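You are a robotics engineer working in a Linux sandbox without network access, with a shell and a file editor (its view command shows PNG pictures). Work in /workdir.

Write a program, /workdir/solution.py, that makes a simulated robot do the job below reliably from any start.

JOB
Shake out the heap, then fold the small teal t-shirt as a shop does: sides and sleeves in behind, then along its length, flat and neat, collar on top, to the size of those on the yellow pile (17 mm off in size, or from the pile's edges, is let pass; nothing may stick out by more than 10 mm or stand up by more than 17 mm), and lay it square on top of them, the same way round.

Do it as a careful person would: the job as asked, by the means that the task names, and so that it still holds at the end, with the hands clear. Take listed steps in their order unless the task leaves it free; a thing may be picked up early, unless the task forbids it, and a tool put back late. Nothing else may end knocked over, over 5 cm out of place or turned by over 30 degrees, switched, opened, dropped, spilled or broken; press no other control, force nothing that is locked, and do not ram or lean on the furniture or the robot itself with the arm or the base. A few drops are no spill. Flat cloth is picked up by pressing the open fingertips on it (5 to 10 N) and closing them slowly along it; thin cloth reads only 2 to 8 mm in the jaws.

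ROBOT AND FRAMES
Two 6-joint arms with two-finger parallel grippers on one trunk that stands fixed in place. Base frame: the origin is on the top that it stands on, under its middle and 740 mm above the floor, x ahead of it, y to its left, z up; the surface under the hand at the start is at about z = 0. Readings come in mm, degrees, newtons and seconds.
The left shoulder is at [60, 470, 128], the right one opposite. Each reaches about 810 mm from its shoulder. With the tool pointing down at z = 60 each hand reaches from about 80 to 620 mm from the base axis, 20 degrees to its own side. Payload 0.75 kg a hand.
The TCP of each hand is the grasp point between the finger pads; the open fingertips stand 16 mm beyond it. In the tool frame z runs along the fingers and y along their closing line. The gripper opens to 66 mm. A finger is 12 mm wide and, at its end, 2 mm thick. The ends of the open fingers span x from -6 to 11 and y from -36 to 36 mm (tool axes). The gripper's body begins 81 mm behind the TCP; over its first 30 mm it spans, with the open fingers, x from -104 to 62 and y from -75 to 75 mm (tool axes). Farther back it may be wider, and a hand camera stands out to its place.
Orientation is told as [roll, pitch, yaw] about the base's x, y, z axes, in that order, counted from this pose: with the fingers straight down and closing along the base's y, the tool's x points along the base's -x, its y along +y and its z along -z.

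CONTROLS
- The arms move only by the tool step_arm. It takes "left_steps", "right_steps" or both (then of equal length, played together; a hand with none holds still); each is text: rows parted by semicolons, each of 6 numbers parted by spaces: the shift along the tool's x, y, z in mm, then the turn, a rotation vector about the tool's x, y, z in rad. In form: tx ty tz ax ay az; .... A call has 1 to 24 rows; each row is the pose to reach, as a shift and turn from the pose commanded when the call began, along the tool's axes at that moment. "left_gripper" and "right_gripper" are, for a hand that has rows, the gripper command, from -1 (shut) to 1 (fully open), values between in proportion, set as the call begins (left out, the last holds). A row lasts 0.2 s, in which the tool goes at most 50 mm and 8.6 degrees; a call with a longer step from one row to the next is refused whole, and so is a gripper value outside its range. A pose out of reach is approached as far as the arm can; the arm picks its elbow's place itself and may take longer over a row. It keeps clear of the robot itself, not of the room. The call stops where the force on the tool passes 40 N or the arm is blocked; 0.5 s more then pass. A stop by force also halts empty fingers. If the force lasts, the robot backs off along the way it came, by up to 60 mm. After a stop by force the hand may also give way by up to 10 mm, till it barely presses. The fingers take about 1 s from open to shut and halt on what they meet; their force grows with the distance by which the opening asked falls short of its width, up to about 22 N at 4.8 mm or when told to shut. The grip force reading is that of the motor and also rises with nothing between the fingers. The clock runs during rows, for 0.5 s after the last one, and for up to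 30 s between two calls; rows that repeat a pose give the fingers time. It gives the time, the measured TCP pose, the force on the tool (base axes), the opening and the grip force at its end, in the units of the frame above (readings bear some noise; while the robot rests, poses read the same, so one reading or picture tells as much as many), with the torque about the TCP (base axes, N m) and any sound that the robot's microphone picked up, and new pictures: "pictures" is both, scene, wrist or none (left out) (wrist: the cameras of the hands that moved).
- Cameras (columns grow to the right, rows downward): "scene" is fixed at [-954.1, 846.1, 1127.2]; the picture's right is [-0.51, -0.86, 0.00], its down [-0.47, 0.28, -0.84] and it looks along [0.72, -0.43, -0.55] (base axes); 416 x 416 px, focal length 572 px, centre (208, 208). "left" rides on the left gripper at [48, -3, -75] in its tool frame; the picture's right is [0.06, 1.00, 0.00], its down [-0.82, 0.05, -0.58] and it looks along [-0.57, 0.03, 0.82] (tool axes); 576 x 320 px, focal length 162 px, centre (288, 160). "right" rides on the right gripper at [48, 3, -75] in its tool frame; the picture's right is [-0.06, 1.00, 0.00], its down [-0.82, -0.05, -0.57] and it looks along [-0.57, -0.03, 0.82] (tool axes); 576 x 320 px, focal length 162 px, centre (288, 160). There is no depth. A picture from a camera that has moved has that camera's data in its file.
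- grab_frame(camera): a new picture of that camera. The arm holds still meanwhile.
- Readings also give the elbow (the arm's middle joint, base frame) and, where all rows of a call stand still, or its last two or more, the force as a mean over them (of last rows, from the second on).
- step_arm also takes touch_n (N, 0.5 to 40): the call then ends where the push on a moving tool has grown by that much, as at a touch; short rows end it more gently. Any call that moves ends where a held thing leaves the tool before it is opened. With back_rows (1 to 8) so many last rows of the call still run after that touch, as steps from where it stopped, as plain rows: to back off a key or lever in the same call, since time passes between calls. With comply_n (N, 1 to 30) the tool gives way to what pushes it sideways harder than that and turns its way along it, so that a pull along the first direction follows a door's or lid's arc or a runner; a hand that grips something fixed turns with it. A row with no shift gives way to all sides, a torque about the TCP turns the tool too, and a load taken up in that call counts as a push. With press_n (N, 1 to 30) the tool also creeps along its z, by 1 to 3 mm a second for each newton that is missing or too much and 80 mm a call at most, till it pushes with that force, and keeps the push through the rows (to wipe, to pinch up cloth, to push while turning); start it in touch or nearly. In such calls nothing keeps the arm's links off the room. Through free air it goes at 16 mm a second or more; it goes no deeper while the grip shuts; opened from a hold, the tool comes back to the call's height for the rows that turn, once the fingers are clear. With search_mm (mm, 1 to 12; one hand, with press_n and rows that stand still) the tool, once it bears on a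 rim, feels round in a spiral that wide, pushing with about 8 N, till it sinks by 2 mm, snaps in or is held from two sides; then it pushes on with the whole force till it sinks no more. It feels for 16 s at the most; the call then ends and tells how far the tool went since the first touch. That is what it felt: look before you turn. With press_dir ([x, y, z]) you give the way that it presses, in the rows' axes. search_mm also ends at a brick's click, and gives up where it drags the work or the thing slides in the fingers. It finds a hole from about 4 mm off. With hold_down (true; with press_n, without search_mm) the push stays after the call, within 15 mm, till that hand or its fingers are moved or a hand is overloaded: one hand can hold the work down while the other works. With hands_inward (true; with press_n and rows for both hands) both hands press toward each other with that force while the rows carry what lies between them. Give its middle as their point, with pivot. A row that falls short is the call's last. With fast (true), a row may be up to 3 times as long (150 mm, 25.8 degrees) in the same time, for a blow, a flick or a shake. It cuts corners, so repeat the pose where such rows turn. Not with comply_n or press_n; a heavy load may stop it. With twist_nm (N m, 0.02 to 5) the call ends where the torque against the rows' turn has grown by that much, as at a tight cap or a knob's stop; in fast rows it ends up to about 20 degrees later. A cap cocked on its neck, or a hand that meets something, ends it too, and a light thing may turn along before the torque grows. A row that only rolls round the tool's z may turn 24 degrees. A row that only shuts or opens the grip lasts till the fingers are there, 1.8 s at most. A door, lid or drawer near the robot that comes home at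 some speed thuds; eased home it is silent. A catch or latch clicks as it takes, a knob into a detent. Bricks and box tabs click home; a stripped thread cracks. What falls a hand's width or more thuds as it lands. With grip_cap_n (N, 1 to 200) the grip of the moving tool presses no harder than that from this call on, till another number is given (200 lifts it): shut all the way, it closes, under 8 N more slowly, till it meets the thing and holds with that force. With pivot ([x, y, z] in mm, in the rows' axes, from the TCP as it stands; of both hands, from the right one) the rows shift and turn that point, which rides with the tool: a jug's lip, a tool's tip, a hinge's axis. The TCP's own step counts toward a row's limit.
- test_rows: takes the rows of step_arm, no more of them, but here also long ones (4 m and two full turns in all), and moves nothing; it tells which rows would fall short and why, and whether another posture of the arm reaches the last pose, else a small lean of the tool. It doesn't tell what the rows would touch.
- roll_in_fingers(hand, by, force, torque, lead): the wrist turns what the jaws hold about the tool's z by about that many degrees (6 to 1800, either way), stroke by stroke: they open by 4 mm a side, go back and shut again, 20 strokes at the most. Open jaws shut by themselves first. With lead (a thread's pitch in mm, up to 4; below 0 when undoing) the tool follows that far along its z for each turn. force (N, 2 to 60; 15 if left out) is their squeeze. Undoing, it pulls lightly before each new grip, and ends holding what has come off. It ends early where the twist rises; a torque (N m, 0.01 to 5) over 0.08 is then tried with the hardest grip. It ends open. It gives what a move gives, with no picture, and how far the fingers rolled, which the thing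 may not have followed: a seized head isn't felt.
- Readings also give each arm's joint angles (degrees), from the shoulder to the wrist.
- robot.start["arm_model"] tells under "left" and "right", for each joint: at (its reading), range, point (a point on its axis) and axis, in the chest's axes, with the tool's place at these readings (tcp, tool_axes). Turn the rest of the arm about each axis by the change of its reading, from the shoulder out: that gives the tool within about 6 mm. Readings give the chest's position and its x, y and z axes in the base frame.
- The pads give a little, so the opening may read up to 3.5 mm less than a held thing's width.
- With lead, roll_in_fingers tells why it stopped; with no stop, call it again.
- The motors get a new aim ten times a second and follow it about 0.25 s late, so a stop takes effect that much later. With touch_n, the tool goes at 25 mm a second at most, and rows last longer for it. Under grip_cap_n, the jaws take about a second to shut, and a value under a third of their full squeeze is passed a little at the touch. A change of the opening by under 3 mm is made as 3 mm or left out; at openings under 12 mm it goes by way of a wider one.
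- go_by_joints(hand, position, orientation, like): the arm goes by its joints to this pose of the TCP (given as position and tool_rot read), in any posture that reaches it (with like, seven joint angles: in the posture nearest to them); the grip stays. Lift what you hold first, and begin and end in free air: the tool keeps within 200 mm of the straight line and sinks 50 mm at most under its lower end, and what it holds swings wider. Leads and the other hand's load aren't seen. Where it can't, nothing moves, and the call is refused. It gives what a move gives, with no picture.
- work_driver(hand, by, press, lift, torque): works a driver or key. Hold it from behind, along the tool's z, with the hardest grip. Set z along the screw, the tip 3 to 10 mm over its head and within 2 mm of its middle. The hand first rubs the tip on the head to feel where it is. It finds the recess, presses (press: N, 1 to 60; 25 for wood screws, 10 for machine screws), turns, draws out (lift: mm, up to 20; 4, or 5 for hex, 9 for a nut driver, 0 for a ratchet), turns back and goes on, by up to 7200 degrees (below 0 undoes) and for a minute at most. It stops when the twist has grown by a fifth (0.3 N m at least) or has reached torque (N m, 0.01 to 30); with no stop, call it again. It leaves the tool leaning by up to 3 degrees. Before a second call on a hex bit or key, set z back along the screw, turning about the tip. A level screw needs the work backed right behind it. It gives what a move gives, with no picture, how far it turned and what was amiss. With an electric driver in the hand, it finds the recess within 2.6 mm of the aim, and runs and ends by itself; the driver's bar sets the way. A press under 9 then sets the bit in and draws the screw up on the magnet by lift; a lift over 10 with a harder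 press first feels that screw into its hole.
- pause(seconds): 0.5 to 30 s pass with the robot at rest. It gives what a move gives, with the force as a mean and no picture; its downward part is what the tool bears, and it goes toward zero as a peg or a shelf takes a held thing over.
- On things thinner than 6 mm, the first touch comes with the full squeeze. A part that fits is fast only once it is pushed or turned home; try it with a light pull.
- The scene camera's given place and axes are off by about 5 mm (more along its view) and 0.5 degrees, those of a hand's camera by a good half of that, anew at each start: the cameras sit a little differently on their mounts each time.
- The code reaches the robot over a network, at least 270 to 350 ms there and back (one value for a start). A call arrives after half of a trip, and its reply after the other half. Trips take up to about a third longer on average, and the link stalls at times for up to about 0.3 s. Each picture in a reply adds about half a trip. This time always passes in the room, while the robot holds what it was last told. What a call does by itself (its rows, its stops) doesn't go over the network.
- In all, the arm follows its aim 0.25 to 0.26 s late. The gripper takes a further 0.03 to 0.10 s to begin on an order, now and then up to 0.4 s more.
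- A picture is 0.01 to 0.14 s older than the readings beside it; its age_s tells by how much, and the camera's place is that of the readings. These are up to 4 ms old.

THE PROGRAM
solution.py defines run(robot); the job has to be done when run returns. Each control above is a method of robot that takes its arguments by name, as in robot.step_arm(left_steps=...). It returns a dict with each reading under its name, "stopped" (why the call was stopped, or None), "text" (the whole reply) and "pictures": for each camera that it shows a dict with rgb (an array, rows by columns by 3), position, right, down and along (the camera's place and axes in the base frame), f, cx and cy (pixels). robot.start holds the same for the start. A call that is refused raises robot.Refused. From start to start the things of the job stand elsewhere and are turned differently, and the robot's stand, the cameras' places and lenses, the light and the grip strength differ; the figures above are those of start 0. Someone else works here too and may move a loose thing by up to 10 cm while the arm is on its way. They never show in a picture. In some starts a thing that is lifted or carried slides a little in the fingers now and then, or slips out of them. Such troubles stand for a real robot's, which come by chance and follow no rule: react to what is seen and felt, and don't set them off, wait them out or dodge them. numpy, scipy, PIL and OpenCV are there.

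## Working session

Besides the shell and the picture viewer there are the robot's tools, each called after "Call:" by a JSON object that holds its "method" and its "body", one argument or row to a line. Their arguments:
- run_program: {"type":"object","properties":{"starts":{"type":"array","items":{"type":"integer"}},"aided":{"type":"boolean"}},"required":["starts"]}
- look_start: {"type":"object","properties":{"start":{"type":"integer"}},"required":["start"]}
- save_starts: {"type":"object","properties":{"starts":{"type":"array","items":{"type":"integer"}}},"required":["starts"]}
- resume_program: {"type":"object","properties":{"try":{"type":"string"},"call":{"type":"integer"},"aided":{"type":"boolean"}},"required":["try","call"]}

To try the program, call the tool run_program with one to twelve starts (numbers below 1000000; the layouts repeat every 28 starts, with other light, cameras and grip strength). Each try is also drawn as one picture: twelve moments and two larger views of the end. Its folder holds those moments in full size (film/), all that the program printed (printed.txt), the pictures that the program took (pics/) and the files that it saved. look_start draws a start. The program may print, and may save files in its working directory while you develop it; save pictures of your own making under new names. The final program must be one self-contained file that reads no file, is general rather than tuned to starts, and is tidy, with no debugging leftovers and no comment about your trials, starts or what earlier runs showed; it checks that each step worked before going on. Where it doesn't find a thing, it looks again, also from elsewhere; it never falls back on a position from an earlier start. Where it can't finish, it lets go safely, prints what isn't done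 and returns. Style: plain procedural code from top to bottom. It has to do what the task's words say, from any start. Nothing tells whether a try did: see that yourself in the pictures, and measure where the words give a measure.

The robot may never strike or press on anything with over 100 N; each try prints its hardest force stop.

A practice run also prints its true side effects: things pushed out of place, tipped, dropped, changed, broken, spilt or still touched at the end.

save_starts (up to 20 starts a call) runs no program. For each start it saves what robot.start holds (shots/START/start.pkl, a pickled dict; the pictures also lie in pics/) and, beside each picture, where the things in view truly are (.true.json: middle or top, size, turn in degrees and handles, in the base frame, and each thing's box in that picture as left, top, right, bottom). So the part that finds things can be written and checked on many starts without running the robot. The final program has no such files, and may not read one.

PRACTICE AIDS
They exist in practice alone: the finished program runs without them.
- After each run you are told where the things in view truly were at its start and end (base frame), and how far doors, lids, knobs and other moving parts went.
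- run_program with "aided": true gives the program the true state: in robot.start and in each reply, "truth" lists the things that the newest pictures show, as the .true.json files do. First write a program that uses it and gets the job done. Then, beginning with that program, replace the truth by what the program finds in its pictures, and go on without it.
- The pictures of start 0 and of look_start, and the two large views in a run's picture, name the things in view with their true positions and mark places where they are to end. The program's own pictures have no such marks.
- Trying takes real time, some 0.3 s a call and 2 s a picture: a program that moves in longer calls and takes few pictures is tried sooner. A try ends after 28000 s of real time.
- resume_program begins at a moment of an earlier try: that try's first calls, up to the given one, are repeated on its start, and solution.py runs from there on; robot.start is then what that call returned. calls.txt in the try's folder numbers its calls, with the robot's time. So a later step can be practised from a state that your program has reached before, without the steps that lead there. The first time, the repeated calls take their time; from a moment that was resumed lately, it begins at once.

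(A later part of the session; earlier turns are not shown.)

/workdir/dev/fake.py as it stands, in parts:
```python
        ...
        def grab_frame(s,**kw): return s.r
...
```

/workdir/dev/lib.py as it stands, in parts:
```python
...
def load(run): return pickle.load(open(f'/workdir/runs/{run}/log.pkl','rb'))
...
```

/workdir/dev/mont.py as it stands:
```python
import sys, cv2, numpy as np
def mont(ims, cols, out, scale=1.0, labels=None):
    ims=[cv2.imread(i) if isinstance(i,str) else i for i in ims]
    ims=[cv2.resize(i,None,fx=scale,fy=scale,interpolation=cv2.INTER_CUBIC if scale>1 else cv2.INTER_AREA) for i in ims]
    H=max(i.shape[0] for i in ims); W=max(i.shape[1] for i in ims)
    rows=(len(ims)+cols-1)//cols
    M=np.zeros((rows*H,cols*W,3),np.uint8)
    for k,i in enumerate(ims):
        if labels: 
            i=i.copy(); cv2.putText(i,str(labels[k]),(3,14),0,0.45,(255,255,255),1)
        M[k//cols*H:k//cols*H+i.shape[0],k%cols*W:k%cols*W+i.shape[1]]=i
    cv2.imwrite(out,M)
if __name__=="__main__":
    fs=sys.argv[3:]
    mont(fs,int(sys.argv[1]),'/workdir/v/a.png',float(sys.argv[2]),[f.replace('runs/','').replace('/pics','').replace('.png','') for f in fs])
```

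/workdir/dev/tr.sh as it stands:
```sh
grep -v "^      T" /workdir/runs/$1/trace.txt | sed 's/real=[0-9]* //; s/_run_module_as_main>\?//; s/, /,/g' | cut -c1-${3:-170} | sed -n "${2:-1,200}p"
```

```bash
cd /workdir && cat src/e_spread.py src/f_fold.py
```

```text
# ---------------------------------------------------------------- shaking out

TRAIL_FROM, TRAIL_TO = np.array([425.0, -10.0, 500.0]), np.array([170.0, 260.0, 170.0])
TRAIL_WAY = unit((TRAIL_FROM - TRAIL_TO)[:2])


def pinch_end(hand, shirt, directions):
    """Pinch the first of the cloth's ends that the hand can get at."""
    ends = (end_of(shirt, direction) for direction in directions)
    pinch(({hand: {"point": tip - 28 * outward, "inward": -outward}} for tip, outward in ends), width=48, slack=40)


def hang_and_trail():
    """Shake the shirt from the left hand and trail it on the table, so that its lowest end lies apart.

    Returns the cloth's footprint and how far that end is from the hand along the cloth.
    """
    carry({"left": shifted("left", STATE["pose"]["left"], Z * 150)})
    shake({"left": [easy_pose("left", [380, 80, z], period=360.0) for z in (550, 470)]})
    carry({"left": easy_pose("left", TRAIL_FROM, period=360.0)}, rest=2)
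    carry({"left": [easy_pose("left", point, period=360.0) for point in np.linspace(TRAIL_FROM, TRAIL_TO, 4)[1:]]}, step=35)
    views = look_from({"right": easy_pose("right", [260, -40, 260], Y)}, grip=1)
    views += look_from({"right": easy_pose("right", [420, -10, 260], Y)})
    shirt = from_above(views)["footprint"]
    if area(shirt) < 3000:
        raise Setback("the trailing shirt was not seen")
    held = where("left")
    return shirt, np.linalg.norm(end_of(shirt, TRAIL_WAY)[0] - held[:2]) + 0.55 * held[2]


def open_out(shirt):
    """Find two far ends of the crumpled shirt, shake it between them and lay it down."""
    points = TABLE[shirt]
    directions = sorted((toward(angle) for angle in range(0, 360, 20)),
                        key=lambda d: points.mean(0) @ d - (points @ d).max())
    pinch_end("left", shirt, directions)
    lengths = [0.0]
    while True:
        shirt, length = hang_and_trail()
        say("length", length)
        lengths.append(length)
        if length > 470 or min(lengths[-2:]) > 435 or len(lengths) > 5:
            break
        carry({"left": shifted("left", STATE["pose"]["left"], [-20, 20, -125])})
        let_go({"left": np.zeros(2)})
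        pinch_end("left", shirt, [TRAIL_WAY])
    pinch_end("right", shirt, [TRAIL_WAY])
    width = min(length - 65, 400)
    shake(pair([(300, 80, 470, 0), (300, 80, 390, 0)], width))
    carry(pair([(210, 80, 370, 0)], width), rest=2)
    carry(pair([(330, 80, 260, 0), (450, 80, 140, 0), (560, 80, 30, 0)], width), step=35)
    let_go(dict.fromkeys(HANDS, np.zeros(2)))


def folding_place():
    """Where the shirt is to lie: clear of the pile and, if the basket allows, with its cuff clear of the board."""
    place = np.array([145.0, 140.0, -20.0])
    while True:
        right_cuff, left_cuff = placed([[152, -238], [152, 238]], place)
        on_pile = (np.abs(local(placed(outline(), place), STATE["pile"])) < PILE_SIZE / 2 + 16).all(1).any()
        on_board = (np.abs(local(right_cuff, STATE["pile"])) < BOARD_SIZE / 2 + 2).all()
        if not on_pile and not (on_board and local(left_cuff, STATE["basket"])[1] < -BASKET_SIZE[1] / 2 - 55):
            return place
        place[1] += 3


def shows_print(sight, place):
    """Whether the print is seen on the shirt's chest."""
    return area(sight["print"] & (drawn(placed(box(220, 200) + [140, 0], place), TABLE) > 0)) > 300


def edge_grips(shirt, place, facing, spots, outward, slack):
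    """Pairs of grips for hands that face some way, at those spots and their mirror images where the edge lies about right."""
    depth, left = depth_in(shirt), np.sign(toward(facing) @ toward(place[2]))
    options = []
    for spot in spots:
        points = np.array([grip_on(shirt, place, spot * [1, side], outward, 22)["point"] for side in (left, -left)])
        grips = pair_grips(points, -toward(place[2] + outward))
        astray = np.abs(local(points - 22 * grips["left"]["inward"], place)[:, 0] - spot[0]).max()
        if abs(wrap(facing)) < 105 and astray < slack and depth(points).min() > 13 and pinch_poses(grips):
            options.append(grips)
    return options


def shoulder_hold(shirt, place):
    return edge_grips(shirt, place, place[2], top_edge(np.array([175, 160, 145, 130, 110])), 180, 36)


def hem_hold(shirt, place, facing):
    return edge_grips(shirt, place, facing, np.array([[SHIRT_LENGTH, y] for y in (135, 120, 105)]), 0, 25)


def lay_by_shoulders(options, place):
    """Shake the shirt by its shoulders and lay it at the folding place, the collar toward the robot."""
    pinch(options)
    middle, width, facing = held_at()
    goal, held = folding_place(), local(middle, place)[0]
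    hang = SHIRT_LENGTH - held + 18
    carry(pair([(*(middle + 0.3 * ([330, 80] - middle)), 130, facing), (330, 90, 330, (facing + goal[2]) / 2),
                (350, 90, hang + 110, goal[2])], width))
    shake(pair([(350, 90, hang + 110, goal[2]), (350, 90, hang + 50, goal[2])], width))
    way = [(*placed([held - 7 + x, 0], goal), z, goal[2]) for x, z in
           ((hang + 18, hang + 15), (hang - 75, hang - 35), (0.5 * hang, 0.57 * hang), (0.22 * hang, 0.29 * hang), (25, 35), (0, 14))]
    carry(pair(way[:1], width), rest=4)
    carry(pair(way[1:], width), step=35)
    let_go(dict.fromkeys(HANDS, -22 * toward(goal[2])))


def change_hands(width):
    """Put the hem down pointing to the right, and take each corner with the other hand."""
    carry(pair([(300, 130, 440, -45), (300, 130, 300, -80), (300, 130, 170, -80), (300, 70, 90, -80), (300, 10, 22, -80)], width))
    middle, _, facing = held_at()
    let_go(dict.fromkeys(HANDS, 8 * toward(facing)))
    go(pair([(300, 60, 200, -60), (300, 60, 260, 0)], 340))
    shirt = survey((220, 400))["shirt"]
    go(pair([(300, 30, 200, 60)], 340))
    pinch(hem_hold(shirt, np.r_[middle - (SHIRT_LENGTH - 20) * toward(facing), facing], facing + 180), width=44)
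    carry(pair([(300, 60, 200, 90), (300, 80, 400, 45)], held_at()[1]))


def lay_by_hem(options, swap):
    """Shake the shirt by its hem and lay it out, the collar toward the robot. A swap of the hands turns it over."""
    pinch(options)
    middle, width, facing = held_at()
    carry(pair([(*(middle + [300, 80]) / 2, 200, facing), (300, 80, 400, facing / 2)], width))
    if swap:
        carry(pair([(300, 100, 480, 0)], width))
        change_hands(width)
        width = held_at()[1]
    shake(pair([(300, 80, 510, 0), (300, 80, 450, 0)], width))
    goal = folding_place() + [10, -10, 8]
    way = [(*placed([x, 0], goal), z, goal[2]) for x, z in ((-30, 460), (-30, 430), (120, 290), (280, 140), (385, 42), (420, 20))]
    carry(pair(way[:1], width), rest=4)
    carry(pair(way[1:], width), step=35)
    let_go(dict.fromkeys(HANDS, 18 * toward(goal[2])))


def lies_ready(sight, place, leeway):
    """The shirt's exact place if it lies flat and face down where it can be folded, else None.

    The sleeves and the hem's corners end up inside, so they may be less exact.
    """
    points = outline()
    place, errors = fitted_outline(depth_in(sight["shirt"]), points, place)
    allowed = leeway * np.where((np.abs(points[:, 1]) < 130) | (points[:, 0] > 230), 14, 32)
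    allowed[np.linalg.norm(np.abs(points) - HALF_SHIRT[-2], axis=1) < 45] = 24 * leeway
    astray = place - folding_place()
    say("ready?", place, "astray", astray, "err", (errors - allowed).max(), "at", points[np.argmax(errors - allowed)], "print", area(sight["print"]))
    if (errors > allowed).any() or shows_print(sight, place):
        return None
    return place if np.linalg.norm(astray[:2]) < 40 and abs(wrap(astray[2])) < 8 else None


def find_shirt(shirt):
    """The shirt's place as told by its collar and by its hem, each None unless it lies free."""
    collar, hem = find_shoulders(shirt), find_hem(shirt)
    if collar is None and hem is not None and np.abs(rim(shirt, hem, 0, -1, [-50, 50])).max() < 30:
        collar = hem
    return collar, hem


def lay_better(sight, collar, hem):
    """Take the best hold that the shirt offers and lay it anew. Tells whether it offered one."""
    face_up = any(shows_print(sight, place) for place in (collar, hem) if place is not None)
    by_shoulders = [] if collar is None else shoulder_hold(sight["shirt"], collar)
    by_hem, turning = ([] if hem is None else hem_hold(sight["shirt"], hem, hem[2] + way) for way in (0, 180))
    if face_up and (turning or by_hem):
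        lay_by_hem(turning or by_hem, not turning)
    elif by_shoulders:
        lay_by_shoulders(by_shoulders, collar)
    elif by_hem or turning:
        lay_by_hem(by_hem or turning, False)
    return bool(by_shoulders or by_hem or turning)


def spread():
    """Work on the shirt until it lies ready to be folded. Returns its mask and its place."""
    lays, leeway = 0, 1.0
    for _ in range(20):
        sight = survey()
        collar, hem = find_shirt(sight["shirt"])
        place = None if collar is None else lies_ready(sight, collar, leeway)
        if place is not None:
            return sight["shirt"], place
        if collar is not None and hem is not None and not shows_print(sight, collar):
            leeway = min(leeway + 0.15, 1.6)
        try:
            if lays < 6 and lay_better(sight, collar, hem):
                lays += 1
            else:
                lays = 0
                open_out(sight["footprint"])
        except Setback as setback:
            say("SETBACK", setback)
            lays += 2
            put_down()
    raise Unfinished("the shirt would not lie flat")

# ---------------------------------------------------------------- folding

FOLDED_SIZE = np.array([224.0, 186.0])


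def arc(start, end, height):
    """Points of the flattened half circle on which an edge of the cloth is turned over."""
    angles = np.linspace(0, np.pi, 7)[1:, None]
    flat = start + (end - start) * (1 - np.cos(angles)) / 2
    return np.c_[flat, 14 + (height - 14) * angles / np.pi + 0.4 * np.linalg.norm(end - start) * np.sin(angles)]


def mirrored(point, line):
    return placed(local(point, line) * [1, -1], line)


def turning(grip, line, height):
    """A grip with the line that it is to be mirrored at, and the spin of the fingers that this takes."""
    spin = wrap(2 * (line[2] - heading(grip["inward"])) + 180)
    return grip | {"line": line, "end": mirrored(grip["point"], line), "spin": spin, "height": height}


def beside(place, y):
    return np.r_[placed([0, y], place), place[2]]


def sleeve_grips(shirt, place, crease):
    side = np.sign(crease)
    spots = [([x, side * y], 62) for x, y in ((143, 220), (125, 230))] + [(top_edge(side * y), 155) for y in (215, 200, 185)]
    return [turning(grip_on(shirt, place, spot, side * outward, 22), beside(place, crease), 30) for spot, outward in spots]


def hem_grips(shirt, place, crease):
    side = np.sign(crease)
    end = rim(shirt, place, 0, 1, side * np.arange(80, 105, 5)).mean()
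    widths = side * rim(shirt, place, 1, side, end - np.arange(20, 70, 5))
    inset = 24 + 5 * np.argmax(widths > widths.max() - 10)
    return [turning(grip_on(shirt, place, [end - x, crease], side * 90, 20), beside(place, crease), 20) for x in (inset, inset + 15)]


def turn_over(options):
    """Pinch an edge of the cloth and turn it over. The fingers end pointing back along it and comb it flat."""
    grips = pinch(options, slack=10)
    routes, ways = {}, {}
    for hand, grip in grips.items():
        route, ways[hand] = [where(hand)], toward(heading(grip["inward"]) + grip["spin"])
        axes, trailing = frame(hand, route[0])[1], unit(np.r_[-0.58 * ways[hand], -1])
        for k, tip in enumerate(arc(route[0][:2], mirrored(grip["held"], grip["line"]), grip["height"]), 1):
            spun = turn(Z * grip["spin"] * k / 6) @ axes
            route.append(easy_pose(hand, tip, spun[:, 1], unit(axes[:, 2] * (6 - k) + trailing * k), route[-1][5], 360.0))
        routes[hand] = route[1:]
    carry(routes, step=25, rest=1)
    settle({hand: route[-1] for hand, route in routes.items()})
    let_go({hand: 25 * way for hand, way in ways.items()})


def crease_of(shirt, place, side):
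    """How far a long edge lies from the shirt's middle, from the shoulder to the hem."""
    values = rim(shirt, place, 1, side, np.arange(50, 420, 10.0))
    say("crease", values[::4].astype(int))
    return values


def middle_line(shirt, place):
    """The shirt's place with its axis from the middle of the collar to the middle of the lower body."""
    collar = fitted_outline(depth_in(shirt), top_edge(np.arange(-110, 111, 4.0)), place)[0][:2]
    stations = np.arange(300, 385, 5.0)
    waist = placed([stations.mean(), np.mean([rim(shirt, place, 1, side, stations) for side in (1, -1)])], place)
    return np.r_[collar, heading(waist - collar)]


def fold_right(shirt, place):
    crease = -FOLDED_SIZE[1] / 2 - 6
    turn_over({"left": sleeve, "right": hem} for sleeve in sleeve_grips(shirt, place, crease) for hem in hem_grips(shirt, place, crease))
    return survey((190, 450))["shirt"]


def fold_left(shirt, place):
    crease = FOLDED_SIZE[1] / 2 + np.clip(np.median(crease_of(shirt, place, -1)) + FOLDED_SIZE[1] / 2, -8, 8)
    say("aim", crease)
    for grips, extra in ((hem_grips, 4), (sleeve_grips, -2))[::V["order"]]:
        turn_over({"left": grip} for grip in grips(shirt, place, crease + extra))
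        shirt = survey((190, 450))["shirt"]
        crease_of(shirt, place, 1)
    crease_of(shirt, place, -1)
    return shirt


def end_grips(mask, place, length, end, depth):
    """Pairs of grips near the corners of one end of a strip, the farthest from its sides first."""
    left, right = (side * np.min(side * rim(mask, place, 1, side, end * (length / 2 - depth - np.arange(0, 20, 4)))) for side in (1, -1))
    outward = 90 - 90 * end
    return [pair_grips([grip_on(mask, place, [0, y], outward, depth)["point"] for y in (left - inset, right + inset)],
                       -toward(place[2] + outward)) for inset in (26, 20, 14)]


def fold_length(strip, place):
    """Bring the hem to the shoulders. Returns the packet's mask."""
    place, size = fitted_box(strip, place)
    say("strip", place, size)
    grips = pinch(end_grips(strip, place, size[0], 1, 24), width=44, thickness=4)
    middle, width, facing = held_at()
    line = np.r_[placed([3, 0], place), place[2] + 90]
    end = mirrored(np.mean([grip["held"] for grip in grips.values()], axis=0), line)
    say("hem held", local(middle, place), width, facing - place[2], "end", local(end, place))
    routes = pair(np.c_[arc(middle, end, 34), np.linspace(facing, 2 * place[2] - facing, 6)], width)
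    carry(routes, step=30, rest=1)
    settle({hand: route[-1] for hand, route in routes.items()})
    let_go(dict.fromkeys(HANDS, -25 * toward(place[2])))
    return survey((140, 290), 14)["shirt"]


def stack(packet, place):
    """Lift the packet by its collar end and lay it on the pile, which turns its front up."""
    go({"left": PARK["left"]})
    pile, pile_size = fitted_box(look_at_pile(PILE_TOP - 8)["pile"], STATE["pile"])
    STATE["pile"] = pile
    place, size = fitted_box(packet, place)
    say("piled", pile, pile_size, "packet", place, size)
    pinch(end_grips(packet, place, size[0], -1, 32), width=50, scoop=20, thickness=10)
    stay(HANDS, pictures="wrist")
    middle, width, _ = held_at()
    held = local(middle, place)
    say("held", held)
    hang = size[0] / 2 - held[0]
    lift = [(*placed(held + [hang * x, 0], place), z, place[2]) for x, z in ((0.1, 70), (0.5, 190), (0.9, 300))]
    carry(pair(lift, width), step=30, pictures="both")
    start = -size[0] / 2 + 6
    way = [(*placed([x, -held[1]], pile), PILE_TOP + z, pile[2]) for x, z in
           ((start, hang + 40), (start, hang + 10), (start + 0.5 * hang, 0.62 * hang + 10), (-held[0] - 40, 66), (-held[0] - 6, 26))]
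    routes = pair([(260, -40, 310, pile[2] / 2), (*placed([0, 50], pile), 305, pile[2])] + way, width)
    carry({hand: route[:3] for hand, route in routes.items()}, step=30, rest=4, pictures="scene")
    carry({hand: route[3:] for hand, route in routes.items()}, step=20, rest=1)
    settle({hand: route[-1] for hand, route in routes.items()})
    stay(HANDS, pictures="both")
    let_go(dict.fromkeys(HANDS, 30 * toward(pile[2])))
    go({"left": PARK["left"]})
    say("laid", *fitted_box(look_at_pile(PILE_TOP + 18)["shirt"], pile))


def pat(hand, spots, closing, height):
    """Press the cloth down with the open fingers at some spots."""
    for spot in spots:
        pose = easy_pose(hand, np.r_[spot, height + 55], closing)
        go({hand: pose}, grip=jaws(36))
        go({hand: shifted(hand, pose, -40 * Z)}, step=20)
        stay([hand], press_n=7, rest=5)
        go({hand: pose})
```

```bash
cd /workdir && cat src/z_dev.py dev/x9.py dev/r1.py mk.sh; nproc; ls runs | tail -30
```

```text
# ================================================================ DEV ONLY
import pickle, time, os, traceback
LOG = []
T0 = time.time()

def say(*a):
    with open("trace.txt", "a") as f:
        print(*[np.round(x, 1).tolist() if isinstance(x, (np.ndarray, float, np.floating)) else x for x in a], file=f)

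def teal_truth(r=None):
    for e in ([r] if r else LOG[::-1]):
        for t in e.get("truth") or []:
            if "teal" in t["name"]:
                return t

class Spy:
    def __init__(self, robot):
        self.robot, self.start, self.Refused = robot, robot.start, robot.Refused
        LOG.append(dict(robot.start))
    def __getattr__(self, name):
        def call(**kw):
            r = getattr(self.robot, name)(**kw)
            import inspect
            tag = ">".join(f.function for f in inspect.stack()[1:8][::-1] if f.function not in ("move", "stay", "run", "<module>", "main", "go", "carry", "_run_code", "look_from"))
            LOG.append(dict(r, call=name, args=kw, tag=tag, offsets=dict(STATE["offsets"]), mount=dict(STATE["mount"])))
            txt = []
            if "left_position" in r:
                old, STATE["reply"] = STATE["reply"], r
                for h in HANDS:
                    if h + "_steps" in kw:
                        txt.append(f"{h[0]}:{np.round(where(h)).astype(int).tolist()} F{np.round(r[h+'_contact_force']).astype(int).tolist()} o{r[h+'_opening']} g{r[h+'_gripper_force']:.0f}")
                STATE["reply"] = old
            if "pile" in STATE and "left_position" in r:
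                old, STATE["reply"] = STATE["reply"], r
                B = [balls(h, where(h)) for h in HANDS]
                STATE["reply"] = old
                if min(gap(*B), room_gap(B[0]), room_gap(B[1])) < 10: txt.append(f"!!gaps {gap(*B):.0f} {room_gap(B[0]):.0f} {room_gap(B[1]):.0f}")
            say(f"[{len(LOG)-1}] {tag} t={r.get('t', 0):.1f} real={time.time()-T0:.0f}", *txt, "STOP " + r["stopped"] if r.get("stopped") else "",
                *[f"{k}: {r[k]}" for k in r if "out of reach" in k or "sound" in k])
            t = teal_truth(r) if r.get("pictures") else None
            if t:
                say("      T", [[int(v) for v in c] for c in t["own_corners"]], "neck", t["neck"], "top", t["top_z"], "open", t["lies_open"])
            if (r.get("t", 0) > STATE.get("cap", 9999) or time.time() - T0 > STATE.get("realcap", 99999)) and r.get("pictures"):
                raise KeyError("cap")
            return r
        return call

main = run
def run(robot):
    try:
        main(Spy(robot))
    except KeyError as e:
        say("CAP" if "cap" in str(e) else traceback.format_exc())
    except Exception:
        say(traceback.format_exc())
        print("EXC", traceback.format_exc()[-300:])
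    pickle.dump(LOG, open("log.pkl", "wb"))

def restore(robot, run, call):
    """Take over calibration and bookkeeping in a resumed try."""
    begin(robot)
    old = pickle.load(open(f"/workdir/runs/{run}/log.pkl", "rb"))
    STATE["offsets"], STATE["mount"] = old[-1]["offsets"], old[-1]["mount"]
    for line in open(f"/workdir/runs/{run}/trace.txt"):
        if line.startswith("pile [") and "basket" in line:
            STATE["pile"], STATE["basket"] = (np.array(eval(part)) for part in line[5:].split(" basket "))
    for hand in HANDS:
        resync(hand)
        tcp, axes = STATE["command"][hand]
        STATE["command"][hand] = tcp + 5 * Z, axes
def stereo_views():
    for x, y, c in ((-90, 0, Y), (60, 0, Y), (0, -70, X), (0, 70, X)):
        look_from({"right": easy_pose("right", np.r_[STATE["pile"][:2] + [x + 30, y], 210], c)}, grip=1)

def run(robot):
    global V
    n = int("0" + os.getcwd().split("start")[-1]) if "start" in os.getcwd() else 0
    V = dict(order=-1 if n % 3 == 0 else 1)
    begin(robot)
    STATE["cap"], STATE["realcap"] = 400, 5000
    learn_the_room()
    say("pile", STATE["pile"], "basket", STATE["basket"])
    shirt, place = spread()
    STATE["cap"] = 999
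    place = middle_line(shirt, place)
    say("READY", place)
    try:
        shirt = fold_left(fold_right(shirt, place), place)
        stack(fold_length(shirt, place), place)
    except Setback:
        stay(HANDS, pictures="both")
        raise
    pile = STATE["pile"]
    stereo_views()
    pat("right", placed([[70, 70], [70, -70]], pile), toward(pile[2]), PILE_TOP + 20)
    say("patted", *fitted_box(look_at_pile(PILE_TOP + 18)["shirt"], pile))
def run(robot):
    global V
    V = dict(kr=3, kl=-6, order=1, end=22)
    restore(robot, "020_start123", 66)
    sight = survey((190, 450))
    collar, hem = find_shirt(sight["shirt"])
    place = middle_line(sight["shirt"], fitted_outline(depth_in(sight["shirt"]), outline(), collar)[0])
    say("READY", place)
    shirt = fold_left(fold_right(sight["shirt"], place), place)
    stack(fold_length(shirt, place), place)
    pile = STATE["pile"]
    pat("right", placed([[70, 75], [70, -75]], pile), toward(pile[2]), PILE_TOP + 15)
    look_at_pile(PILE_TOP + 18)
#!/bin/bash
cd /workdir; cat src/[a-y]_*.py "$@" src/z_dev.py > solution.py; python -m py_compile solution.py && wc -l solution.py
2
019_start110
019_start111
020_start112
020_start113
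020_start114
020_start115
020_start116
020_start117
020_start118
020_start119
020_start120
020_start121
020_start122
020_start123
021_start123
022_start123
023_start123
024_start123
025_start124
025_start125
025_start126
025_start127
025_start128
025_start129
025_start130
025_start131
025_start132
025_start133
025_start134
025_start135
```

```bash
cd /workdir && cat dev/fake.py dev/dryF.py dev/dryall.sh; grep -h "^pile \[" runs/025_*/trace.txt runs/020_*/trace.txt; ls shots | head -40; cat > solution.py <<'E'
import time
def run(robot):
    t = time.time()
    for _ in range(3):
        robot.grab_frame(camera="scene")
    print(round(t) % 10000, round(time.time()) % 10000)
E
```

```text
"""Kinematic stand-in to catch code errors and bad postures."""
import sys, pickle, numpy as np, os
def capsules(G,h,q,Q):
    ch,b=G['joints'](h,q,Q); s,e,w=ch[0][0],ch[2][0],ch[3][0]
    P=[(p,35) for p in np.linspace(s,e,8)]+[(p,33) for p in np.linspace(e,w,8)]+[(p,38) for p in np.linspace(w,q-Q[:,2]*100,4)]
    P+=[(q+Q@np.array(v),r) for v,r in (((0,52,-95),25),((0,-52,-95),25),((-80,0,-105),28),((45,0,-90),22),((0,25,-45),20),((0,-25,-45),20),((0,0,0),14))]
    return np.array([p for p,_ in P]),np.array([r for _,r in P])
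MAST=(np.vstack([np.linspace([0,0,100],[-160,0,570],16),[[0,0,20],[0,0,60],[-110,0,670]]]),np.r_[[18]*16,50,38,60])
def gap(a,b): return (np.linalg.norm(a[0][:,None]-b[0][None],axis=-1)-a[1][:,None]-b[1][None]).min()
def dry(path, start, verbose=True):
    G={}; exec(compile(open(path).read(),path,'exec'),G)
    from scipy.spatial.transform import Rotation as Rot
    class Refused(Exception): pass
    class Fake:
        def __init__(s): s.start=start; s.r=dict(start); s.Refused=Refused
        def step_arm(s,**kw):
            r=s.r=dict(s.r); r['stopped']=None
            for k in list(r):
                if 'out of reach' in k: del r[k]
            T={}
            for h in G['HANDS']:
                p,R=G['reading'](h,r); T[h]=[(p,R)]
                if h+'_steps' not in kw: continue
                rows=[np.array(x.split(),float) for x in kw[h+'_steps'].split(';')]
                T[h]=[(p+R@v[:3],R@Rot.from_rotvec(v[3:]).as_matrix()) for v in rows]; q,Q=T[h][-1]
                r[h+'_position']=q.round(1).tolist(); r[h+'_tool_rot']=Rot.from_matrix(Q@G['DOWN']).as_euler('xyz',degrees=True).round(2).tolist()
                if h+'_gripper' in kw: r[h+'_opening']=max(3.0,(kw[h+'_gripper']+1)*33)
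            W={}
            for i in range(len(rows)):
                C={}
                for h in G['HANDS']:
                    q,Q=T[h][min(i,len(T[h])-1)]; C[h]=c=capsules(G,h,q,Q)
                    ch,b=G['joints'](h,q,Q); d=np.linalg.norm(ch[3][0]-ch[0][0]); off=abs(ch[1][1]@Q[:,2])
                    if d>598 or d<170 or b>124 or (b<17 and off>0.03): W[h+' reach']=(q.round(),round(d),round(b),round(off,2))
                    if gap(c,MAST)<20: W[h+' mast']=(q.round(),round(gap(c,MAST)))
                    if (c[0][:,1]-c[1]).min()<-570: W[h+' wall']=(q.round(),round((c[0][:,1]-c[1]).min()))
                    if (c[0][8:-1,2]-c[1][8:-1]).min()<3: W[h+' table']=(q.round(),round((c[0][8:-1,2]-c[1][8:-1]).min()))
                if gap(*C.values())<15: W['arms']=(q.round(),round(gap(*C.values())))
            if W: G['say']('   !!',W)
            r['t']+=0.8+0.2*len(rows)
            return r
        def grab_frame(s,**kw): return s.r
        def pause(s,**kw): return s.r
    d='/tmp/dry/%d'%os.getpid(); os.makedirs(d,exist_ok=True); os.chdir(d); open('trace.txt','w')
    G['run'](Fake())
    if verbose: print('\n'.join(l[:190] for l in open('trace.txt').read().split('\n') if not l.startswith('      T')))
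if __name__=='__main__':
    L=pickle.load(open(f'/workdir/runs/{sys.argv[1]}/log.pkl','rb'))
    dry('/workdir/solution.py',L[int(sys.argv[2])],len(sys.argv)<4)
import os
PILE=np.array(eval(os.environ.get("PILE","[185,-220,0]")),float)
OFF=np.array(eval(os.environ.get("OFF","[0,0,0]")),float)
def learn_the_room():
    STATE["cap"] = 9999
    STATE["pile"] = PILE.copy(); STATE["basket"]=np.array([350,500.,0])
    go({"left": easy_pose("left", [330, 230, 320], Y), "right": PARK["right"]})
CNT={}
def from_above(views,height=0):
    import inspect
    names=[f.function for f in inspect.stack()]
    AX=folding_place()+OFF; SH=np.vstack([HALF_SHIRT,HALF_SHIRT[::-1]*[1,-1]])
    if "look_at_pile" in names: P=placed(box(222,184),PILE)
    elif "fold_length" in names: P=placed(np.clip(SH,[0,-93],[222,93]),AX)
    elif "fold_left" in names:
        CNT["l"]=CNT.get("l",0)+1
        P=placed(np.clip(SH,[0,-93],[999,93]),AX) if CNT["l"]>1 else placed(np.vstack([HALF_SHIRT[:9],[[290,158],[437,93],[437,-93],[22,-93],[0,-52]]]) if V["order"]==1 else [[14,0],[0,52],[22,93],[270,93],[370,158],[437,158],[437,-93],[22,-93],[0,-52]],AX)
    elif "fold_right" in names: P=placed(np.clip(SH,[0,-93],[999,999]),AX)
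    else:
        CNT["s"]=CNT.get("s",0)+1
        P=placed(SH,AX+[8,-12,12]) if CNT["s"]==1 else placed(SH,AX)
    m=drawn(P, TABLE)>0
    return {"shirt":m,"footprint":m,"pile":m,"print":m&False}
cd /workdir; rm -rf /tmp/dry; mkdir -p /tmp/dry
python -c "
import numpy as np
for p in np.load('dev/piles.npy').round().astype(int).tolist()[::${2:-1}]: print(str(p).replace(' ',''))" | OMP_NUM_THREADS=1 xargs -P 2 -I{} sh -c 'PILE={} python dev/fake.py 015_start1 0 > "/tmp/dry/o_{}.txt" 2>&1'
for f in /tmp/dry/o_*.txt; do echo "$(basename "$f") $(grep READY "$f") $(grep -h '!!' "$f" | sed 's/ t=.*!!gaps/ /; s/^\[[0-9]*\] //; s/.*>\([a-z_]*>[a-z_]*\)/\1/' | tr '\n' ';' | cut -c1-${1:-200}) $(grep -h 'Error\|Unfinished\|Setback' "$f" | tail -1)"; done
pile [178.0, -234.0, -12.0] basket [360.0, 506.0, -10.0]
pile [178.0, -204.0, -12.0] basket [381.0, 488.0, 0.0]
pile [154.0, -204.0, 4.0] basket [369.0, 506.0, -8.0]
pile [76.0, -222.0, -4.0] basket [324.0, 437.0, 2.0]
pile [106.0, -246.0, 4.0] basket [330.0, 464.0, 12.0]
pile [130.0, -258.0, -12.0] basket [357.0, 512.0, -10.0]
pile [166.0, -234.0, -12.0] basket [549.0, 491.0, -14.0]
pile [190.0, -252.0, -12.0] basket [399.0, 509.0, -16.0]
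pile [184.0, -186.0, 4.0] basket [360.0, 497.0, 10.0]
pile [130.0, -240.0, -12.0] basket [324.0, 434.0, -12.0]
pile [148.0, -234.0, -12.0] basket [399.0, 512.0, -4.0]
pile [154.0, -234.0, -20.0] basket [384.0, 545.0, -6.0]
pile [178.0, -228.0, 4.0] basket [414.0, 530.0, 2.0]
pile [94.0, -228.0, 4.0] basket [345.0, 473.0, -2.0]
pile [94.0, -228.0, -20.0] basket [336.0, 509.0, 6.0]
pile [196.0, -228.0, 4.0] basket [336.0, 539.0, -4.0]
pile [178.0, -240.0, -4.0] basket [327.0, 503.0, 6.0]
pile [160.0, -228.0, -12.0] basket [339.0, 452.0, 0.0]
pile [166.0, -228.0, -12.0] basket [405.0, 503.0, 16.0]
pile [142.0, -240.0, 4.0] basket [354.0, 539.0, -2.0]
pile [154.0, -258.0, -20.0] basket [327.0, 494.0, 0.0]
pile [118.0, -258.0, -12.0] basket [678.0, 653.0, 0.0]
pile [118.0, -252.0, -4.0] basket [363.0, 452.0, 14.0]
pile [148.0, -240.0, -12.0] basket [342.0, 455.0, -22.0]
0
1
10
11
12
13
14
15
16
17
18
19
2
20
21
22
23
24
25
26
27
28
29
3
4
5
6
7
8
9
```

Call:
{"method": "resume_program", "body": {
  "try": "025_start129",
  "call": 1,
  "aided": true
}}

```text
start 129: the program ran to its end; ended at 5 s after 3 calls; force stops 0; side effects: none; picture: runs/026_start129/film.png
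truly, at the start (base frame, mm): small teal t-shirt middle [140.0, 198.0, 37.0], its own corners (two of the hem, then the upper outer ends) [[147.0, 131.0, 1.0], [138.0, 189.0, 2.0], [247.0, 232.0, 1.0], [66.0, 143.0, 1.0]], the middle of its top edge [163.0, 241.0, 7.0], 18% lying open; washing basket middle [362.0, 511.0, 45.0], turned 171.0 degrees; folded yellow t-shirt middle [138.0, -254.0, 39.0], turned -98.0 degrees; folded yellow t-shirt middle [136.0, -257.0, 18.0], turned -100.0 degrees; right ironing board middle [135.0, -251.0, 4.0], turned -99.0 degrees
truly, at the end (base frame, mm): small teal t-shirt middle [140.0, 198.0, 37.0], its own corners (two of the hem, then the upper outer ends) [[147.0, 131.0, 1.0], [138.0, 189.0, 2.0], [247.0, 232.0, 1.0], [66.0, 143.0, 1.0]], the middle of its top edge [163.0, 241.0, 7.0], 18% lying open; folded yellow t-shirt middle [138.0, -254.0, 39.0], turned -98.0 degrees; folded yellow t-shirt middle [136.0, -257.0, 18.0], turned -100.0 degrees; right ironing board middle [135.0, -251.0, 4.0], turned -99.0 degrees; washing basket middle [362.0, 511.0, 45.0], turned 171.0 degrees
1271 1275
```

Call:
{"method": "resume_program", "body": {
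  "try": "025_start135",
  "call": 1,
  "aided": true
}}

```text
start 135: the program ran to its end; ended at 5 s after 3 calls; force stops 0; side effects: none; picture: runs/027_start135/film.png
truly, at the start (base frame, mm): small teal t-shirt middle [220.0, 182.0, 37.0], its own corners (two of the hem, then the upper outer ends) [[213.0, 249.0, 1.0], [222.0, 191.0, 2.0], [113.0, 148.0, 1.0], [294.0, 237.0, 1.0]], the middle of its top edge [197.0, 139.0, 7.0], 18% lying open; washing basket middle [385.0, 542.0, 45.0], turned 174.0 degrees; folded yellow t-shirt middle [152.0, -230.0, 39.0], turned -111.0 degrees; folded yellow t-shirt middle [150.0, -223.0, 18.0], turned -113.0 degrees; right ironing board middle [151.0, -226.0, 4.0], turned -112.0 degrees
truly, at the end (base frame, mm): small teal t-shirt middle [220.0, 182.0, 37.0], its own corners (two of the hem, then the upper outer ends) [[213.0, 249.0, 1.0], [222.0, 191.0, 2.0], [113.0, 148.0, 1.0], [294.0, 237.0, 1.0]], the middle of its top edge [197.0, 139.0, 7.0], 18% lying open; folded yellow t-shirt middle [152.0, -230.0, 39.0], turned -111.0 degrees; folded yellow t-shirt middle [150.0, -223.0, 18.0], turned -113.0 degrees; right ironing board middle [151.0, -226.0, 4.0], turned -112.0 degrees
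1344 1349
```

```bash
cd /workdir && cat dev/lib.py dev/xlib.py | head -70; cat > /tmp/el.py <<'E'
import sys,pickle,glob,numpy as np
G={}; exec(open('/workdir/src/a_core.py').read(),G)
rows=[]
for d in sorted(glob.glob('/workdir/runs/025_*')):
    L=pickle.load(open(d+'/log.pkl','rb'))
    for i,r in enumerate(L):
        if 'right_position' not in r: continue
        p,R=G['reading']('right',r); ch,b=G['joints']('right',p,R)
        e=np.array(r['right_elbow'])
        if e[1]<-490 or r.get('stopped'): print(d[-3:],i,r.get('tag','')[-28:],p.round(),'elb',e.round(),'mod',ch[2][0].round(),np.round(r['right_joint angles']),np.round(r['right_contact_force']),(r.get('stopped') or '')[:50])
E
python /tmp/el.py | cut -c1-260 | head -40
```

```text
import sys, glob, pickle, time, numpy as np, cv2
sys.path.insert(0,'/workdir/dev')
from mont import mont
np.set_printoptions(suppress=True,linewidth=170,precision=1)
for _f in sorted(glob.glob('/workdir/src/[a-y]_*.py')): exec(compile(open(_f).read(),_f,'exec'))
say=lambda *a:None
def load(run): return pickle.load(open(f'/workdir/runs/{run}/log.pkl','rb'))
def blank():
    STATE.update(command={}, pose={h: np.zeros(6) for h in HANDS}, offsets={h: np.zeros(6) for h in HANDS}, mount={h: np.zeros(6) for h in HANDS})
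def things(L):
    d={}
    for r in L:
        for t in r.get('truth',[]): d[t['name']+(str(int(t['centre'][2])//28) if 'yellow' in t['name'] else '')]=t
    return d
def bgr(v): return np.ascontiguousarray(v['rgb'][...,::-1])
def views(L, idx, hands=HANDS):
    out=[]
    for i in idx:
        r=L[i]
        if 'offsets' in r: STATE['offsets']=dict(r['offsets']); STATE['mount']=dict(r['mount'])
        out+=[view_of(h,r) for h in hands if h in (r.get('pictures') or {})]
    return out
def mosaic(V, z=4, lo=(-60,-400), hi=(700,480), cell=1.5, each=False):
    P=grid(lo,hi,cell); X3=raised(P,z); acc=0; W=0; outs=[]
    for v in V:
        px=project(v,X3); im=np.stack([sample(v['rgb'][...,k],px) for k in(2,1,0)],-1)
        d=X3-v['eye']; dist=np.linalg.norm(d,axis=-1)
        w=(sample(~grown(v['dark'],9),px)>.99)*((-d[...,2]/dist)**2/dist*300)**8
        acc=acc+im*w[...,None]; W=W+w; outs.append(im)
    def fin(im):
        im=np.ascontiguousarray(np.clip(im*1.4,0,255).astype(np.uint8)[::-1,::-1])
        for gx in range(0,701,100):
            for gy in range(-400,501,100):
                cv2.circle(im,(int((P[0,-1,1]-gy)/cell),int((P[-1,0,0]-gx)/cell)),1 if gx or gy else 3,(0,0,255),-1)
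        return im
    if each: return [fin(o) for o in outs]
    return fin(acc/(W[...,None]+1e-20))
PARK = {"left": [330, 400, 280, 0, 0, 0], "right": [330, -300, 280, 0, 0, 0]}
def look():
    move({"left": easy_pose("left", [300, 230, 335]), "right": easy_pose("right", [250, -70, 320])}, grip=1, rest=2, pictures="wrist")
    move({"left": easy_pose("left", [230, 200, 330], X, roll_near=30), "right": easy_pose("right", [400, -110, 300], toward(100), roll_near=60)}, grip=1, rest=2, pictures="wrist")
    return teal_truth()

def up(p, z):
    return np.r_[p[:2], z, p[3:]]

def pinch(P, width=40, shift=None):
    move({h: [shifted(h, p, Z * 45)] for h, p in P.items()}, grip=jaws(width))
    move({h: [up(p, p[2] + 4)] for h, p in P.items()}, step=20, rest=1)
    stay(P, press_n=7, rest=1, pictures="wrist")
    if shift:
        move({h: STATE["pose"][h] + np.r_[shift[h], 0, 0, 0, 0] for h in P}, grip=-1, step=7, rest=2, press_n=7, pictures="wrist")
    else:
        stay(P, grip=-1, press_n=7, rest=4, pictures="wrist")

def shirt_truth():
    t = teal_truth()
    c = np.array(t["own_corners"])[:, :2]
    hem = c[:2].mean(0)
    e = unit(c[0] - c[1]); u = np.array([e[1], -e[0]]); u *= np.sign(u @ (np.array(t["neck"][:2]) - hem))
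    return np.r_[hem, heading(u + unit(np.array(t["neck"][:2]) - hem))]

def flip(J, width=40, height=0.7, tilt=20, drop=14, keep=True, inset=8, step=25):
    """J: hand -> (edge point, goal of that point)."""
    P, D = {}, {}
    for h, (a, b) in J.items():
        D[h] = d = unit(np.subtract(b, a))
        P[h] = easy_pose(h, np.r_[a + inset * d, 0], d)
    move({h: shifted(h, P[h], Z * 120) if h in P else PARK[h] for h in HANDS})
    pinch(P, width, {h: D[h] * width / 2 for h in J} if keep else None)
124 107 spread>lay_better>lay_by_hem [415. -82. 107.] elb [ 219. -318.  341.] mod [ 219. -318.  341.] [ 44.  35.   0.  62.  10.  81. -22.] [4. 5. 2.] stopped in row 4 (left hand): the held thing left 
125 18 pen_out>hang_and_trail>shake [ 337. -296.  290.] elb [  83. -455.  433.] mod [  83. -455.  433.] [ 34.  -6.   0.  85.  -3. 100.   0.] [-0. -0. -0.] stopped in row 11 (left hand): the held thing left
125 119 spread>lay_better>lay_by_hem [426. -65. 104.] elb [ 218. -299.  327.] mod [ 218. -300.  327.] [ 47.  38.   0.  56.   2.  82. -24.] [5. 4. 0.] stopped in row 4 (left hand): the held thing left 
126 176 stack>look_at_pile [  73. -222.  294.] elb [  57. -518.  430.] mod [  57. -518.  430.] [ 86. -20.   0.  98.   1. 101.  85.] [-0.  5.  3.] 
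126 194 stack [  46. -229.  268.] elb [  54. -518.  430.] mod [  54. -518.  430.] [ 83. -20.   0. 104.  12. 100.  -6.] [-0.  4.  2.] 
126 205 stereo_views [ 181. -225.  221.] elb [  46. -497.  432.] mod [  46. -497.  432.] [ 63. -17.   0. 109.   1.  87. -28.] [2. 6. 2.] 
128 97 fold_right>turn_over [505. -99.  43.] elb [ 261. -300.  283.] mod [ 261. -300.  283.] [40. 48.  0. 50. -1. 77. 61.] [7. 6. 1.] stopped in row 5 (left hand): the held thing left 
129 172 stack>look_at_pile [  54. -273.  296.] elb [  62. -516.  430.] mod [  62. -516.  430.] [ 93. -20.   0.  98.  -1. 116. -88.] [-0.  5.  3.] 
129 173 stack>look_at_pile [ 146. -226.  297.] elb [  50. -499.  432.] mod [  50. -499.  432.] [ 71. -17.   0.  94.  -1. 104.  56.] [-1. -4. -4.] 
129 174 stack>look_at_pile [ 153. -223.  297.] elb [  50. -497.  433.] mod [  50. -497.  433.] [ 70. -17.   0.  94.  -1. 102.  68.] [-3. -4. -4.] 
129 186 stack [ 126. -271.  312.] elb [  31. -522.  428.] mod [  31. -522.  428.] [ 61. -22.   0.  97.  12. 112. -16.] [-0. -2. -4.] stopped in row 16 (right hand): the arm was blocke
129 187 _run_module_as_main [ 126. -271.  312.] elb [  31. -522.  428.] mod [  31. -522.  428.] [ 61. -22.   0.  97.  12. 112. -16.] [-1. -3. -4.] 
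130 160 stack>look_at_pile [  92. -260.  295.] elb [  52. -525.  429.] mod [  52. -525.  429.] [ 82. -22.   0.  99.  -0. 110.  78.] [2. 5. 2.] 
130 170 stack [  52. -240.  283.] elb [  62. -519.  430.] mod [  62. -519.  430.] [ 92. -20.   0. 100.  -0. 105.  11.] [-1.  4.  4.] 
130 171 stack [  82. -247.  218.] elb [  55. -527.  429.] mod [  55. -527.  429.] [ 85. -22.   0. 114.  -0.  93.   2.] [ 2.  1. -2.] stopped in row 7 (right hand): the arm was blocked
130 172 _run_module_as_main [  77. -247.  220.] elb [  56. -527.  429.] mod [  56. -527.  429.] [ 86. -22.   0. 114.  -0.  94.   2.] [ 1. -1. -3.] 
135 184 stack>look_at_pile [  80. -260.  298.] elb [  57. -512.  431.] mod [  57. -513.  431.] [ 86. -19.   0.  97.  -2. 114.  87.] [2. 4. 3.] 
135 197 stack [  32. -228.  272.] elb [  66. -513.  431.] mod [  66. -513.  431.] [ 98. -19.   0. 102.  -2. 101.  25.] [-0.  3.  2.] 
135 198 stack [ 184. -275.   91.] elb [  46. -493.  433.] mod [  46. -493.  433.] [ 59. -16.   0. 135.  -2.  63. -13.] [-0.  2.  3.] 
135 199 stack>settle [ 185. -279.   88.] elb [  46. -493.  433.] mod [  46. -493.  433.] [ 58. -16.   0. 135.  -2.  63. -14.] [1. 4. 2.] 
135 200 stack [ 185. -279.   88.] elb [  46. -493.  433.] mod [  46. -493.  433.] [ 58. -16.   0. 135.  -2.  63. -14.] [1. 4. 2.] 
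135 201 stack>let_go [ 185. -279.   88.] elb [  46. -493.  433.] mod [  46. -493.  433.] [ 58. -16.   0. 135.  -2.  63. -13.] [-2. -2. -1.] 
135 203 stack>let_go [ 212. -289.  216.] elb [  27. -512.  429.] mod [  27. -512.  429.] [ 52. -21.   0. 114.  -2.  90. -20.] [-0.  1. -3.] 
135 204 stack [ 212. -288.  218.] elb [  27. -512.  429.] mod [  27. -512.  429.] [ 52. -21.   0. 114.  -2.  90. -20.] [ 0. -1. -2.] 
135 205 stack>look_at_pile [ 207. -286.  225.] elb [  27. -513.  429.] mod [  27. -513.  429.] [ 53. -21.   0. 112.  -2.  92.  -8.] [1. 2. 2.] stopped in row 3 (right hand): the arm was blocked
135 206 _run_module_as_main [ 207. -286.  225.] elb [  27. -513.  429.] mod [  27. -513.  429.] [ 53. -21.   0. 112.  -2.  92.  -8.] [0. 1. 2.] 
```

```bash
cd /workdir && python -c "
import numpy as np
print(np.load('dev/piles.npy').round().astype(int).tolist())"; cd dev; ./tr.sh 025_start129 148,200 220
```

```text
[[185, -220, 1], [99, -222, 7], [96, -226, -17], [199, -222, -4], [180, -235, -5], [169, -223, -9], [173, -224, -19], [151, -231, 6], [151, -251, -19], [128, -250, -9], [130, -244, -5], [152, -234, -13], [189, -228, -16], [184, -202, -3], [161, -192, -1], [115, -235, 5], [138, -254, -8], [174, -232, -14], [201, -246, -11], [195, -176, 1], [138, -239, -8], [158, -223, -14], [152, -230, -21], [87, -221, 17], [178, -225, 4], [167, -223, 8], [151, -212, 9]]
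[123] fold_right>turn_over>let_go t=332.9 l:[283,103,28,6,-29,-2] F[-1,0,1] o22.1 g0 r:[521,-39,16,17,-14,60] F[4,4,1] o22.1 g0 
[124] fold_right>turn_over>let_go t=334.3 l:[299,122,31,4,-30,2] F[-2,1,-4] o22.1 g0 r:[526,-16,27,22,-14,60] F[-7,-9,0] o22.1 g0 
[125] fold_right>turn_over>let_go t=335.8 l:[300,121,152,3,-30,2] F[0,-1,-4] o22.1 g0 r:[529,-12,137,34,-15,56] F[7,9,-1] o22.1 g0 
[126] fold_right>survey t=339.2 l:[188,220,291,-1,1,-63] F[1,-1,-3] o65.7 g0 r:[189,-36,290,5,-1,73] F[-2,-8,-6] o66.0 g0 
[127] fold_right>survey t=342.2 l:[449,220,299,9,0,-32] F[-7,4,-5] o65.7 g0 r:[449,-36,293,35,-1,42] F[-4,-5,-4] o66.0 g0 
crease [-89,-86,-87,-87,-89,-92,-93,-100,-99,-96]
aim 95.4
[128] fold_left>turn_over>pinch t=345.6 l:[351,293,127,-2,-6,16] F[6,-4,0] o37.7 g0 r:[332,-294,276,0,0,0] F[4,4,3] o38.0 g0 
[129] fold_left>turn_over>pinch>nip t=347.5 l:[362,302,34,-1,-6,16] F[0,0,2] o37.7 g0 
[130] fold_left>turn_over>pinch>nip t=349.1 l:[362,303,5,-1,-5,16] F[1,-1,2] o37.7 g0 
[131] fold_left>turn_over>pinch>nip t=350.6 l:[360,301,3,-1,-6,16] F[0,4,17] o37.5 g0 
[132] fold_left>turn_over>pinch>nip t=352.2 l:[359,301,3,-1,-5,16] F[4,2,5] o38.1 g2 
[133] fold_left>turn_over>pinch>nip t=354.3 l:[344,284,4,-1,-6,16] F[4,-1,9] o1.9 g33 
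[134] fold_left>turn_over t=358.9 l:[276,84,27,-29,10,-69] F[-4,9,1] o1.9 g33 
[135] fold_left>turn_over>settle t=360.1 l:[276,81,28,-29,10,-69] F[-4,10,0] o1.9 g33 
[136] fold_left>turn_over>let_go t=361.7 l:[276,80,28,-29,11,-69] F[-5,10,0] o21.9 g0 
[137] fold_left>turn_over>let_go t=363.0 l:[280,58,38,-26,10,-70] F[-4,10,-1] o21.9 g0 
[138] fold_left>turn_over>let_go t=364.5 l:[278,55,148,-16,10,-68] F[0,-1,-3] o21.9 g0 
[139] fold_left>survey t=367.3 l:[190,220,295,0,1,-63] F[3,-5,4] o65.7 g0 r:[188,-39,290,5,-1,73] F[-2,-6,-4] o66.0 g0 
[140] fold_left>survey t=370.2 l:[449,224,298,9,0,-32] F[-8,5,-7] o65.7 g0 r:[449,-36,292,35,-1,42] F[-1,0,2] o66.0 g0 
crease [102,105,106,107,112,113,119,122,125,126]
[141] fold_left>turn_over>pinch t=373.5 l:[576,125,125,24,-1,-14] F[-10,6,-2] o37.7 g0 r:[330,-294,274,0,-1,1] F[5,4,3] o38.0 g0 
[142] fold_left>turn_over>pinch>nip t=375.4 l:[581,132,32,19,-1,-14] F[-2,0,2] o37.7 g0 
[143] fold_left>turn_over>pinch>nip t=377.0 l:[584,132,6,19,-1,-14] F[1,-2,4] o37.7 g0 
[144] fold_left>turn_over>pinch>nip t=378.5 l:[585,131,5,19,-1,-14] F[-13,9,11] o37.8 g0 
[145] fold_left>turn_over>pinch>nip t=380.2 l:[586,130,5,19,-1,-14] F[-9,8,5] o38.0 g1 
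[146] fold_left>turn_over>pinch>nip t=381.7 l:[586,125,5,19,-1,-14] F[-10,9,6] o38.0 g1 
[147] fold_left>turn_over>pinch>nip t=383.8 l:[579,103,6,20,-1,-14] F[-8,8,8] o3.0 g33 
[148] fold_left>turn_over t=386.2 l:[568,90,13,23,28,-17] F[-9,9,2] o2.9 g33 
[149] fold_left>turn_over>settle t=387.5 l:[568,90,18,23,29,-17] F[-8,10,1] o2.9 g33 
[150] fold_left>turn_over>let_go t=389.0 l:[568,90,18,22,29,-18] F[-8,10,0] o21.9 g0 
[151] fold_left>turn_over>let_go t=390.5 l:[559,65,12,26,30,-17] F[8,-10,-2] o22.0 g0 
[152] fold_left>turn_over>let_go t=392.0 l:[561,63,129,35,30,-12] F[1,-1,-3] o21.9 g0 
[153] fold_left>survey t=394.8 l:[452,219,282,7,0,-32] F[0,0,-3] o66.0 g0 r:[446,-38,292,35,-1,42] F[-6,-7,-4] o66.0 g0 
[154] fold_left>survey t=397.8 l:[191,220,293,0,0,-63] F[2,-5,3] o66.0 g0 r:[190,-35,292,5,-1,73] F[-1,-5,-3] o66.0 g0 
crease [102,105,106,105,108,107,106,105,99,90]
crease [-89,-88,-89,-88,-89,-92,-97,-103,-99,-98]
strip [367.7,75.1,-20.8] [429.8,201.7]
[155] fold_length>pinch t=403.3 l:[572,68,120,33,-25,46] F[-10,5,-2] o44.0 g0 r:[528,-66,121,23,11,-18] F[-9,-7,-2] o44.0 g0 
[156] fold_length>pinch>nip t=405.3 l:[586,66,22,30,-24,48] F[-10,6,1] o44.0 g0 r:[543,-71,24,17,12,-20] F[-10,-7,0] o44.0 g0 
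[157] fold_length>pinch>nip t=406.8 l:[593,62,12,29,-25,48] F[-11,7,4] o44.1 g0 r:[546,-72,9,15,12,-20] F[-12,-8,2] o44.0 g0 
[158] fold_length>pinch>nip t=408.3 l:[592,63,12,29,-25,48] F[6,-3,7] o43.6 g0 r:[547,-71,9,15,12,-20] F[-2,-2,11] o43.6 g0 
[159] fold_length>pinch>nip t=409.8 l:[587,65,12,29,-25,48] F[12,-6,8] o43.5 g0 r:[547,-71,8,16,12,-21] F[11,6,8] o44.0 g0 
[160] fold_length>pinch>nip t=411.4 l:[587,65,12,29,-25,48] F[12,-5,10] o43.6 g0 r:[544,-71,9,16,11,-21] F[14,7,8] o44.3 g1 
[161] fold_length>pinch>nip t=413.8 l:[566,63,10,30,-25,49] F[8,-3,9] o2.3 g33 r:[522,-60,10,16,11,-21] F[10,5,9] o2.6 g33 
hem held [190.8,-5.8] 130.7 1.3 end [-189.8,-5.3]
[162] fold_length t=419.9 l:[214,200,29,16,-18,49] F[0,-1,3] o2.1 g34 r:[167,79,29,23,-5,10] F[0,1,3] o2.5 g33 
[163] fold_length>settle t=421.2 l:[212,200,29,16,-18,49] F[1,-2,-2] o2.1 g33 r:[165,77,26,23,-5,10] F[2,5,1] o2.5 g33 
[164] fold_length>settle t=422.5 l:[211,201,30,15,-18,49] F[-1,2,-4] o2.1 g33 r:[164,75,25,22,-6,10] F[1,4,-2] o2.5 g33 
[165] fold_length>let_go t=424.0 l:[210,201,31,15,-19,49] F[-2,1,-3] o22.1 g0 r:[163,74,25,22,-5,10] F[0,1,-4] o21.4 g0 
[166] fold_length>let_go t=425.3 l:[191,205,43,16,-17,46] F[5,-3,-2] o22.1 g0 r:[137,82,36,22,-6,12] F[0,-4,-2] o21.4 g0 
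[167] fold_length>let_go t=426.9 l:[187,208,162,15,-18,46] F[0,-1,-3] o22.1 g0 r:[139,85,151,21,-7,12] F[0,0,-4] o21.4 g0 
[168] fold_length>survey t=431.5 l:[138,222,289,0,1,-72] F[-1,4,-5] o65.6 g0 r:[139,-34,286,1,-1,80] F[0,-4,-5] o66.0 g0 
```

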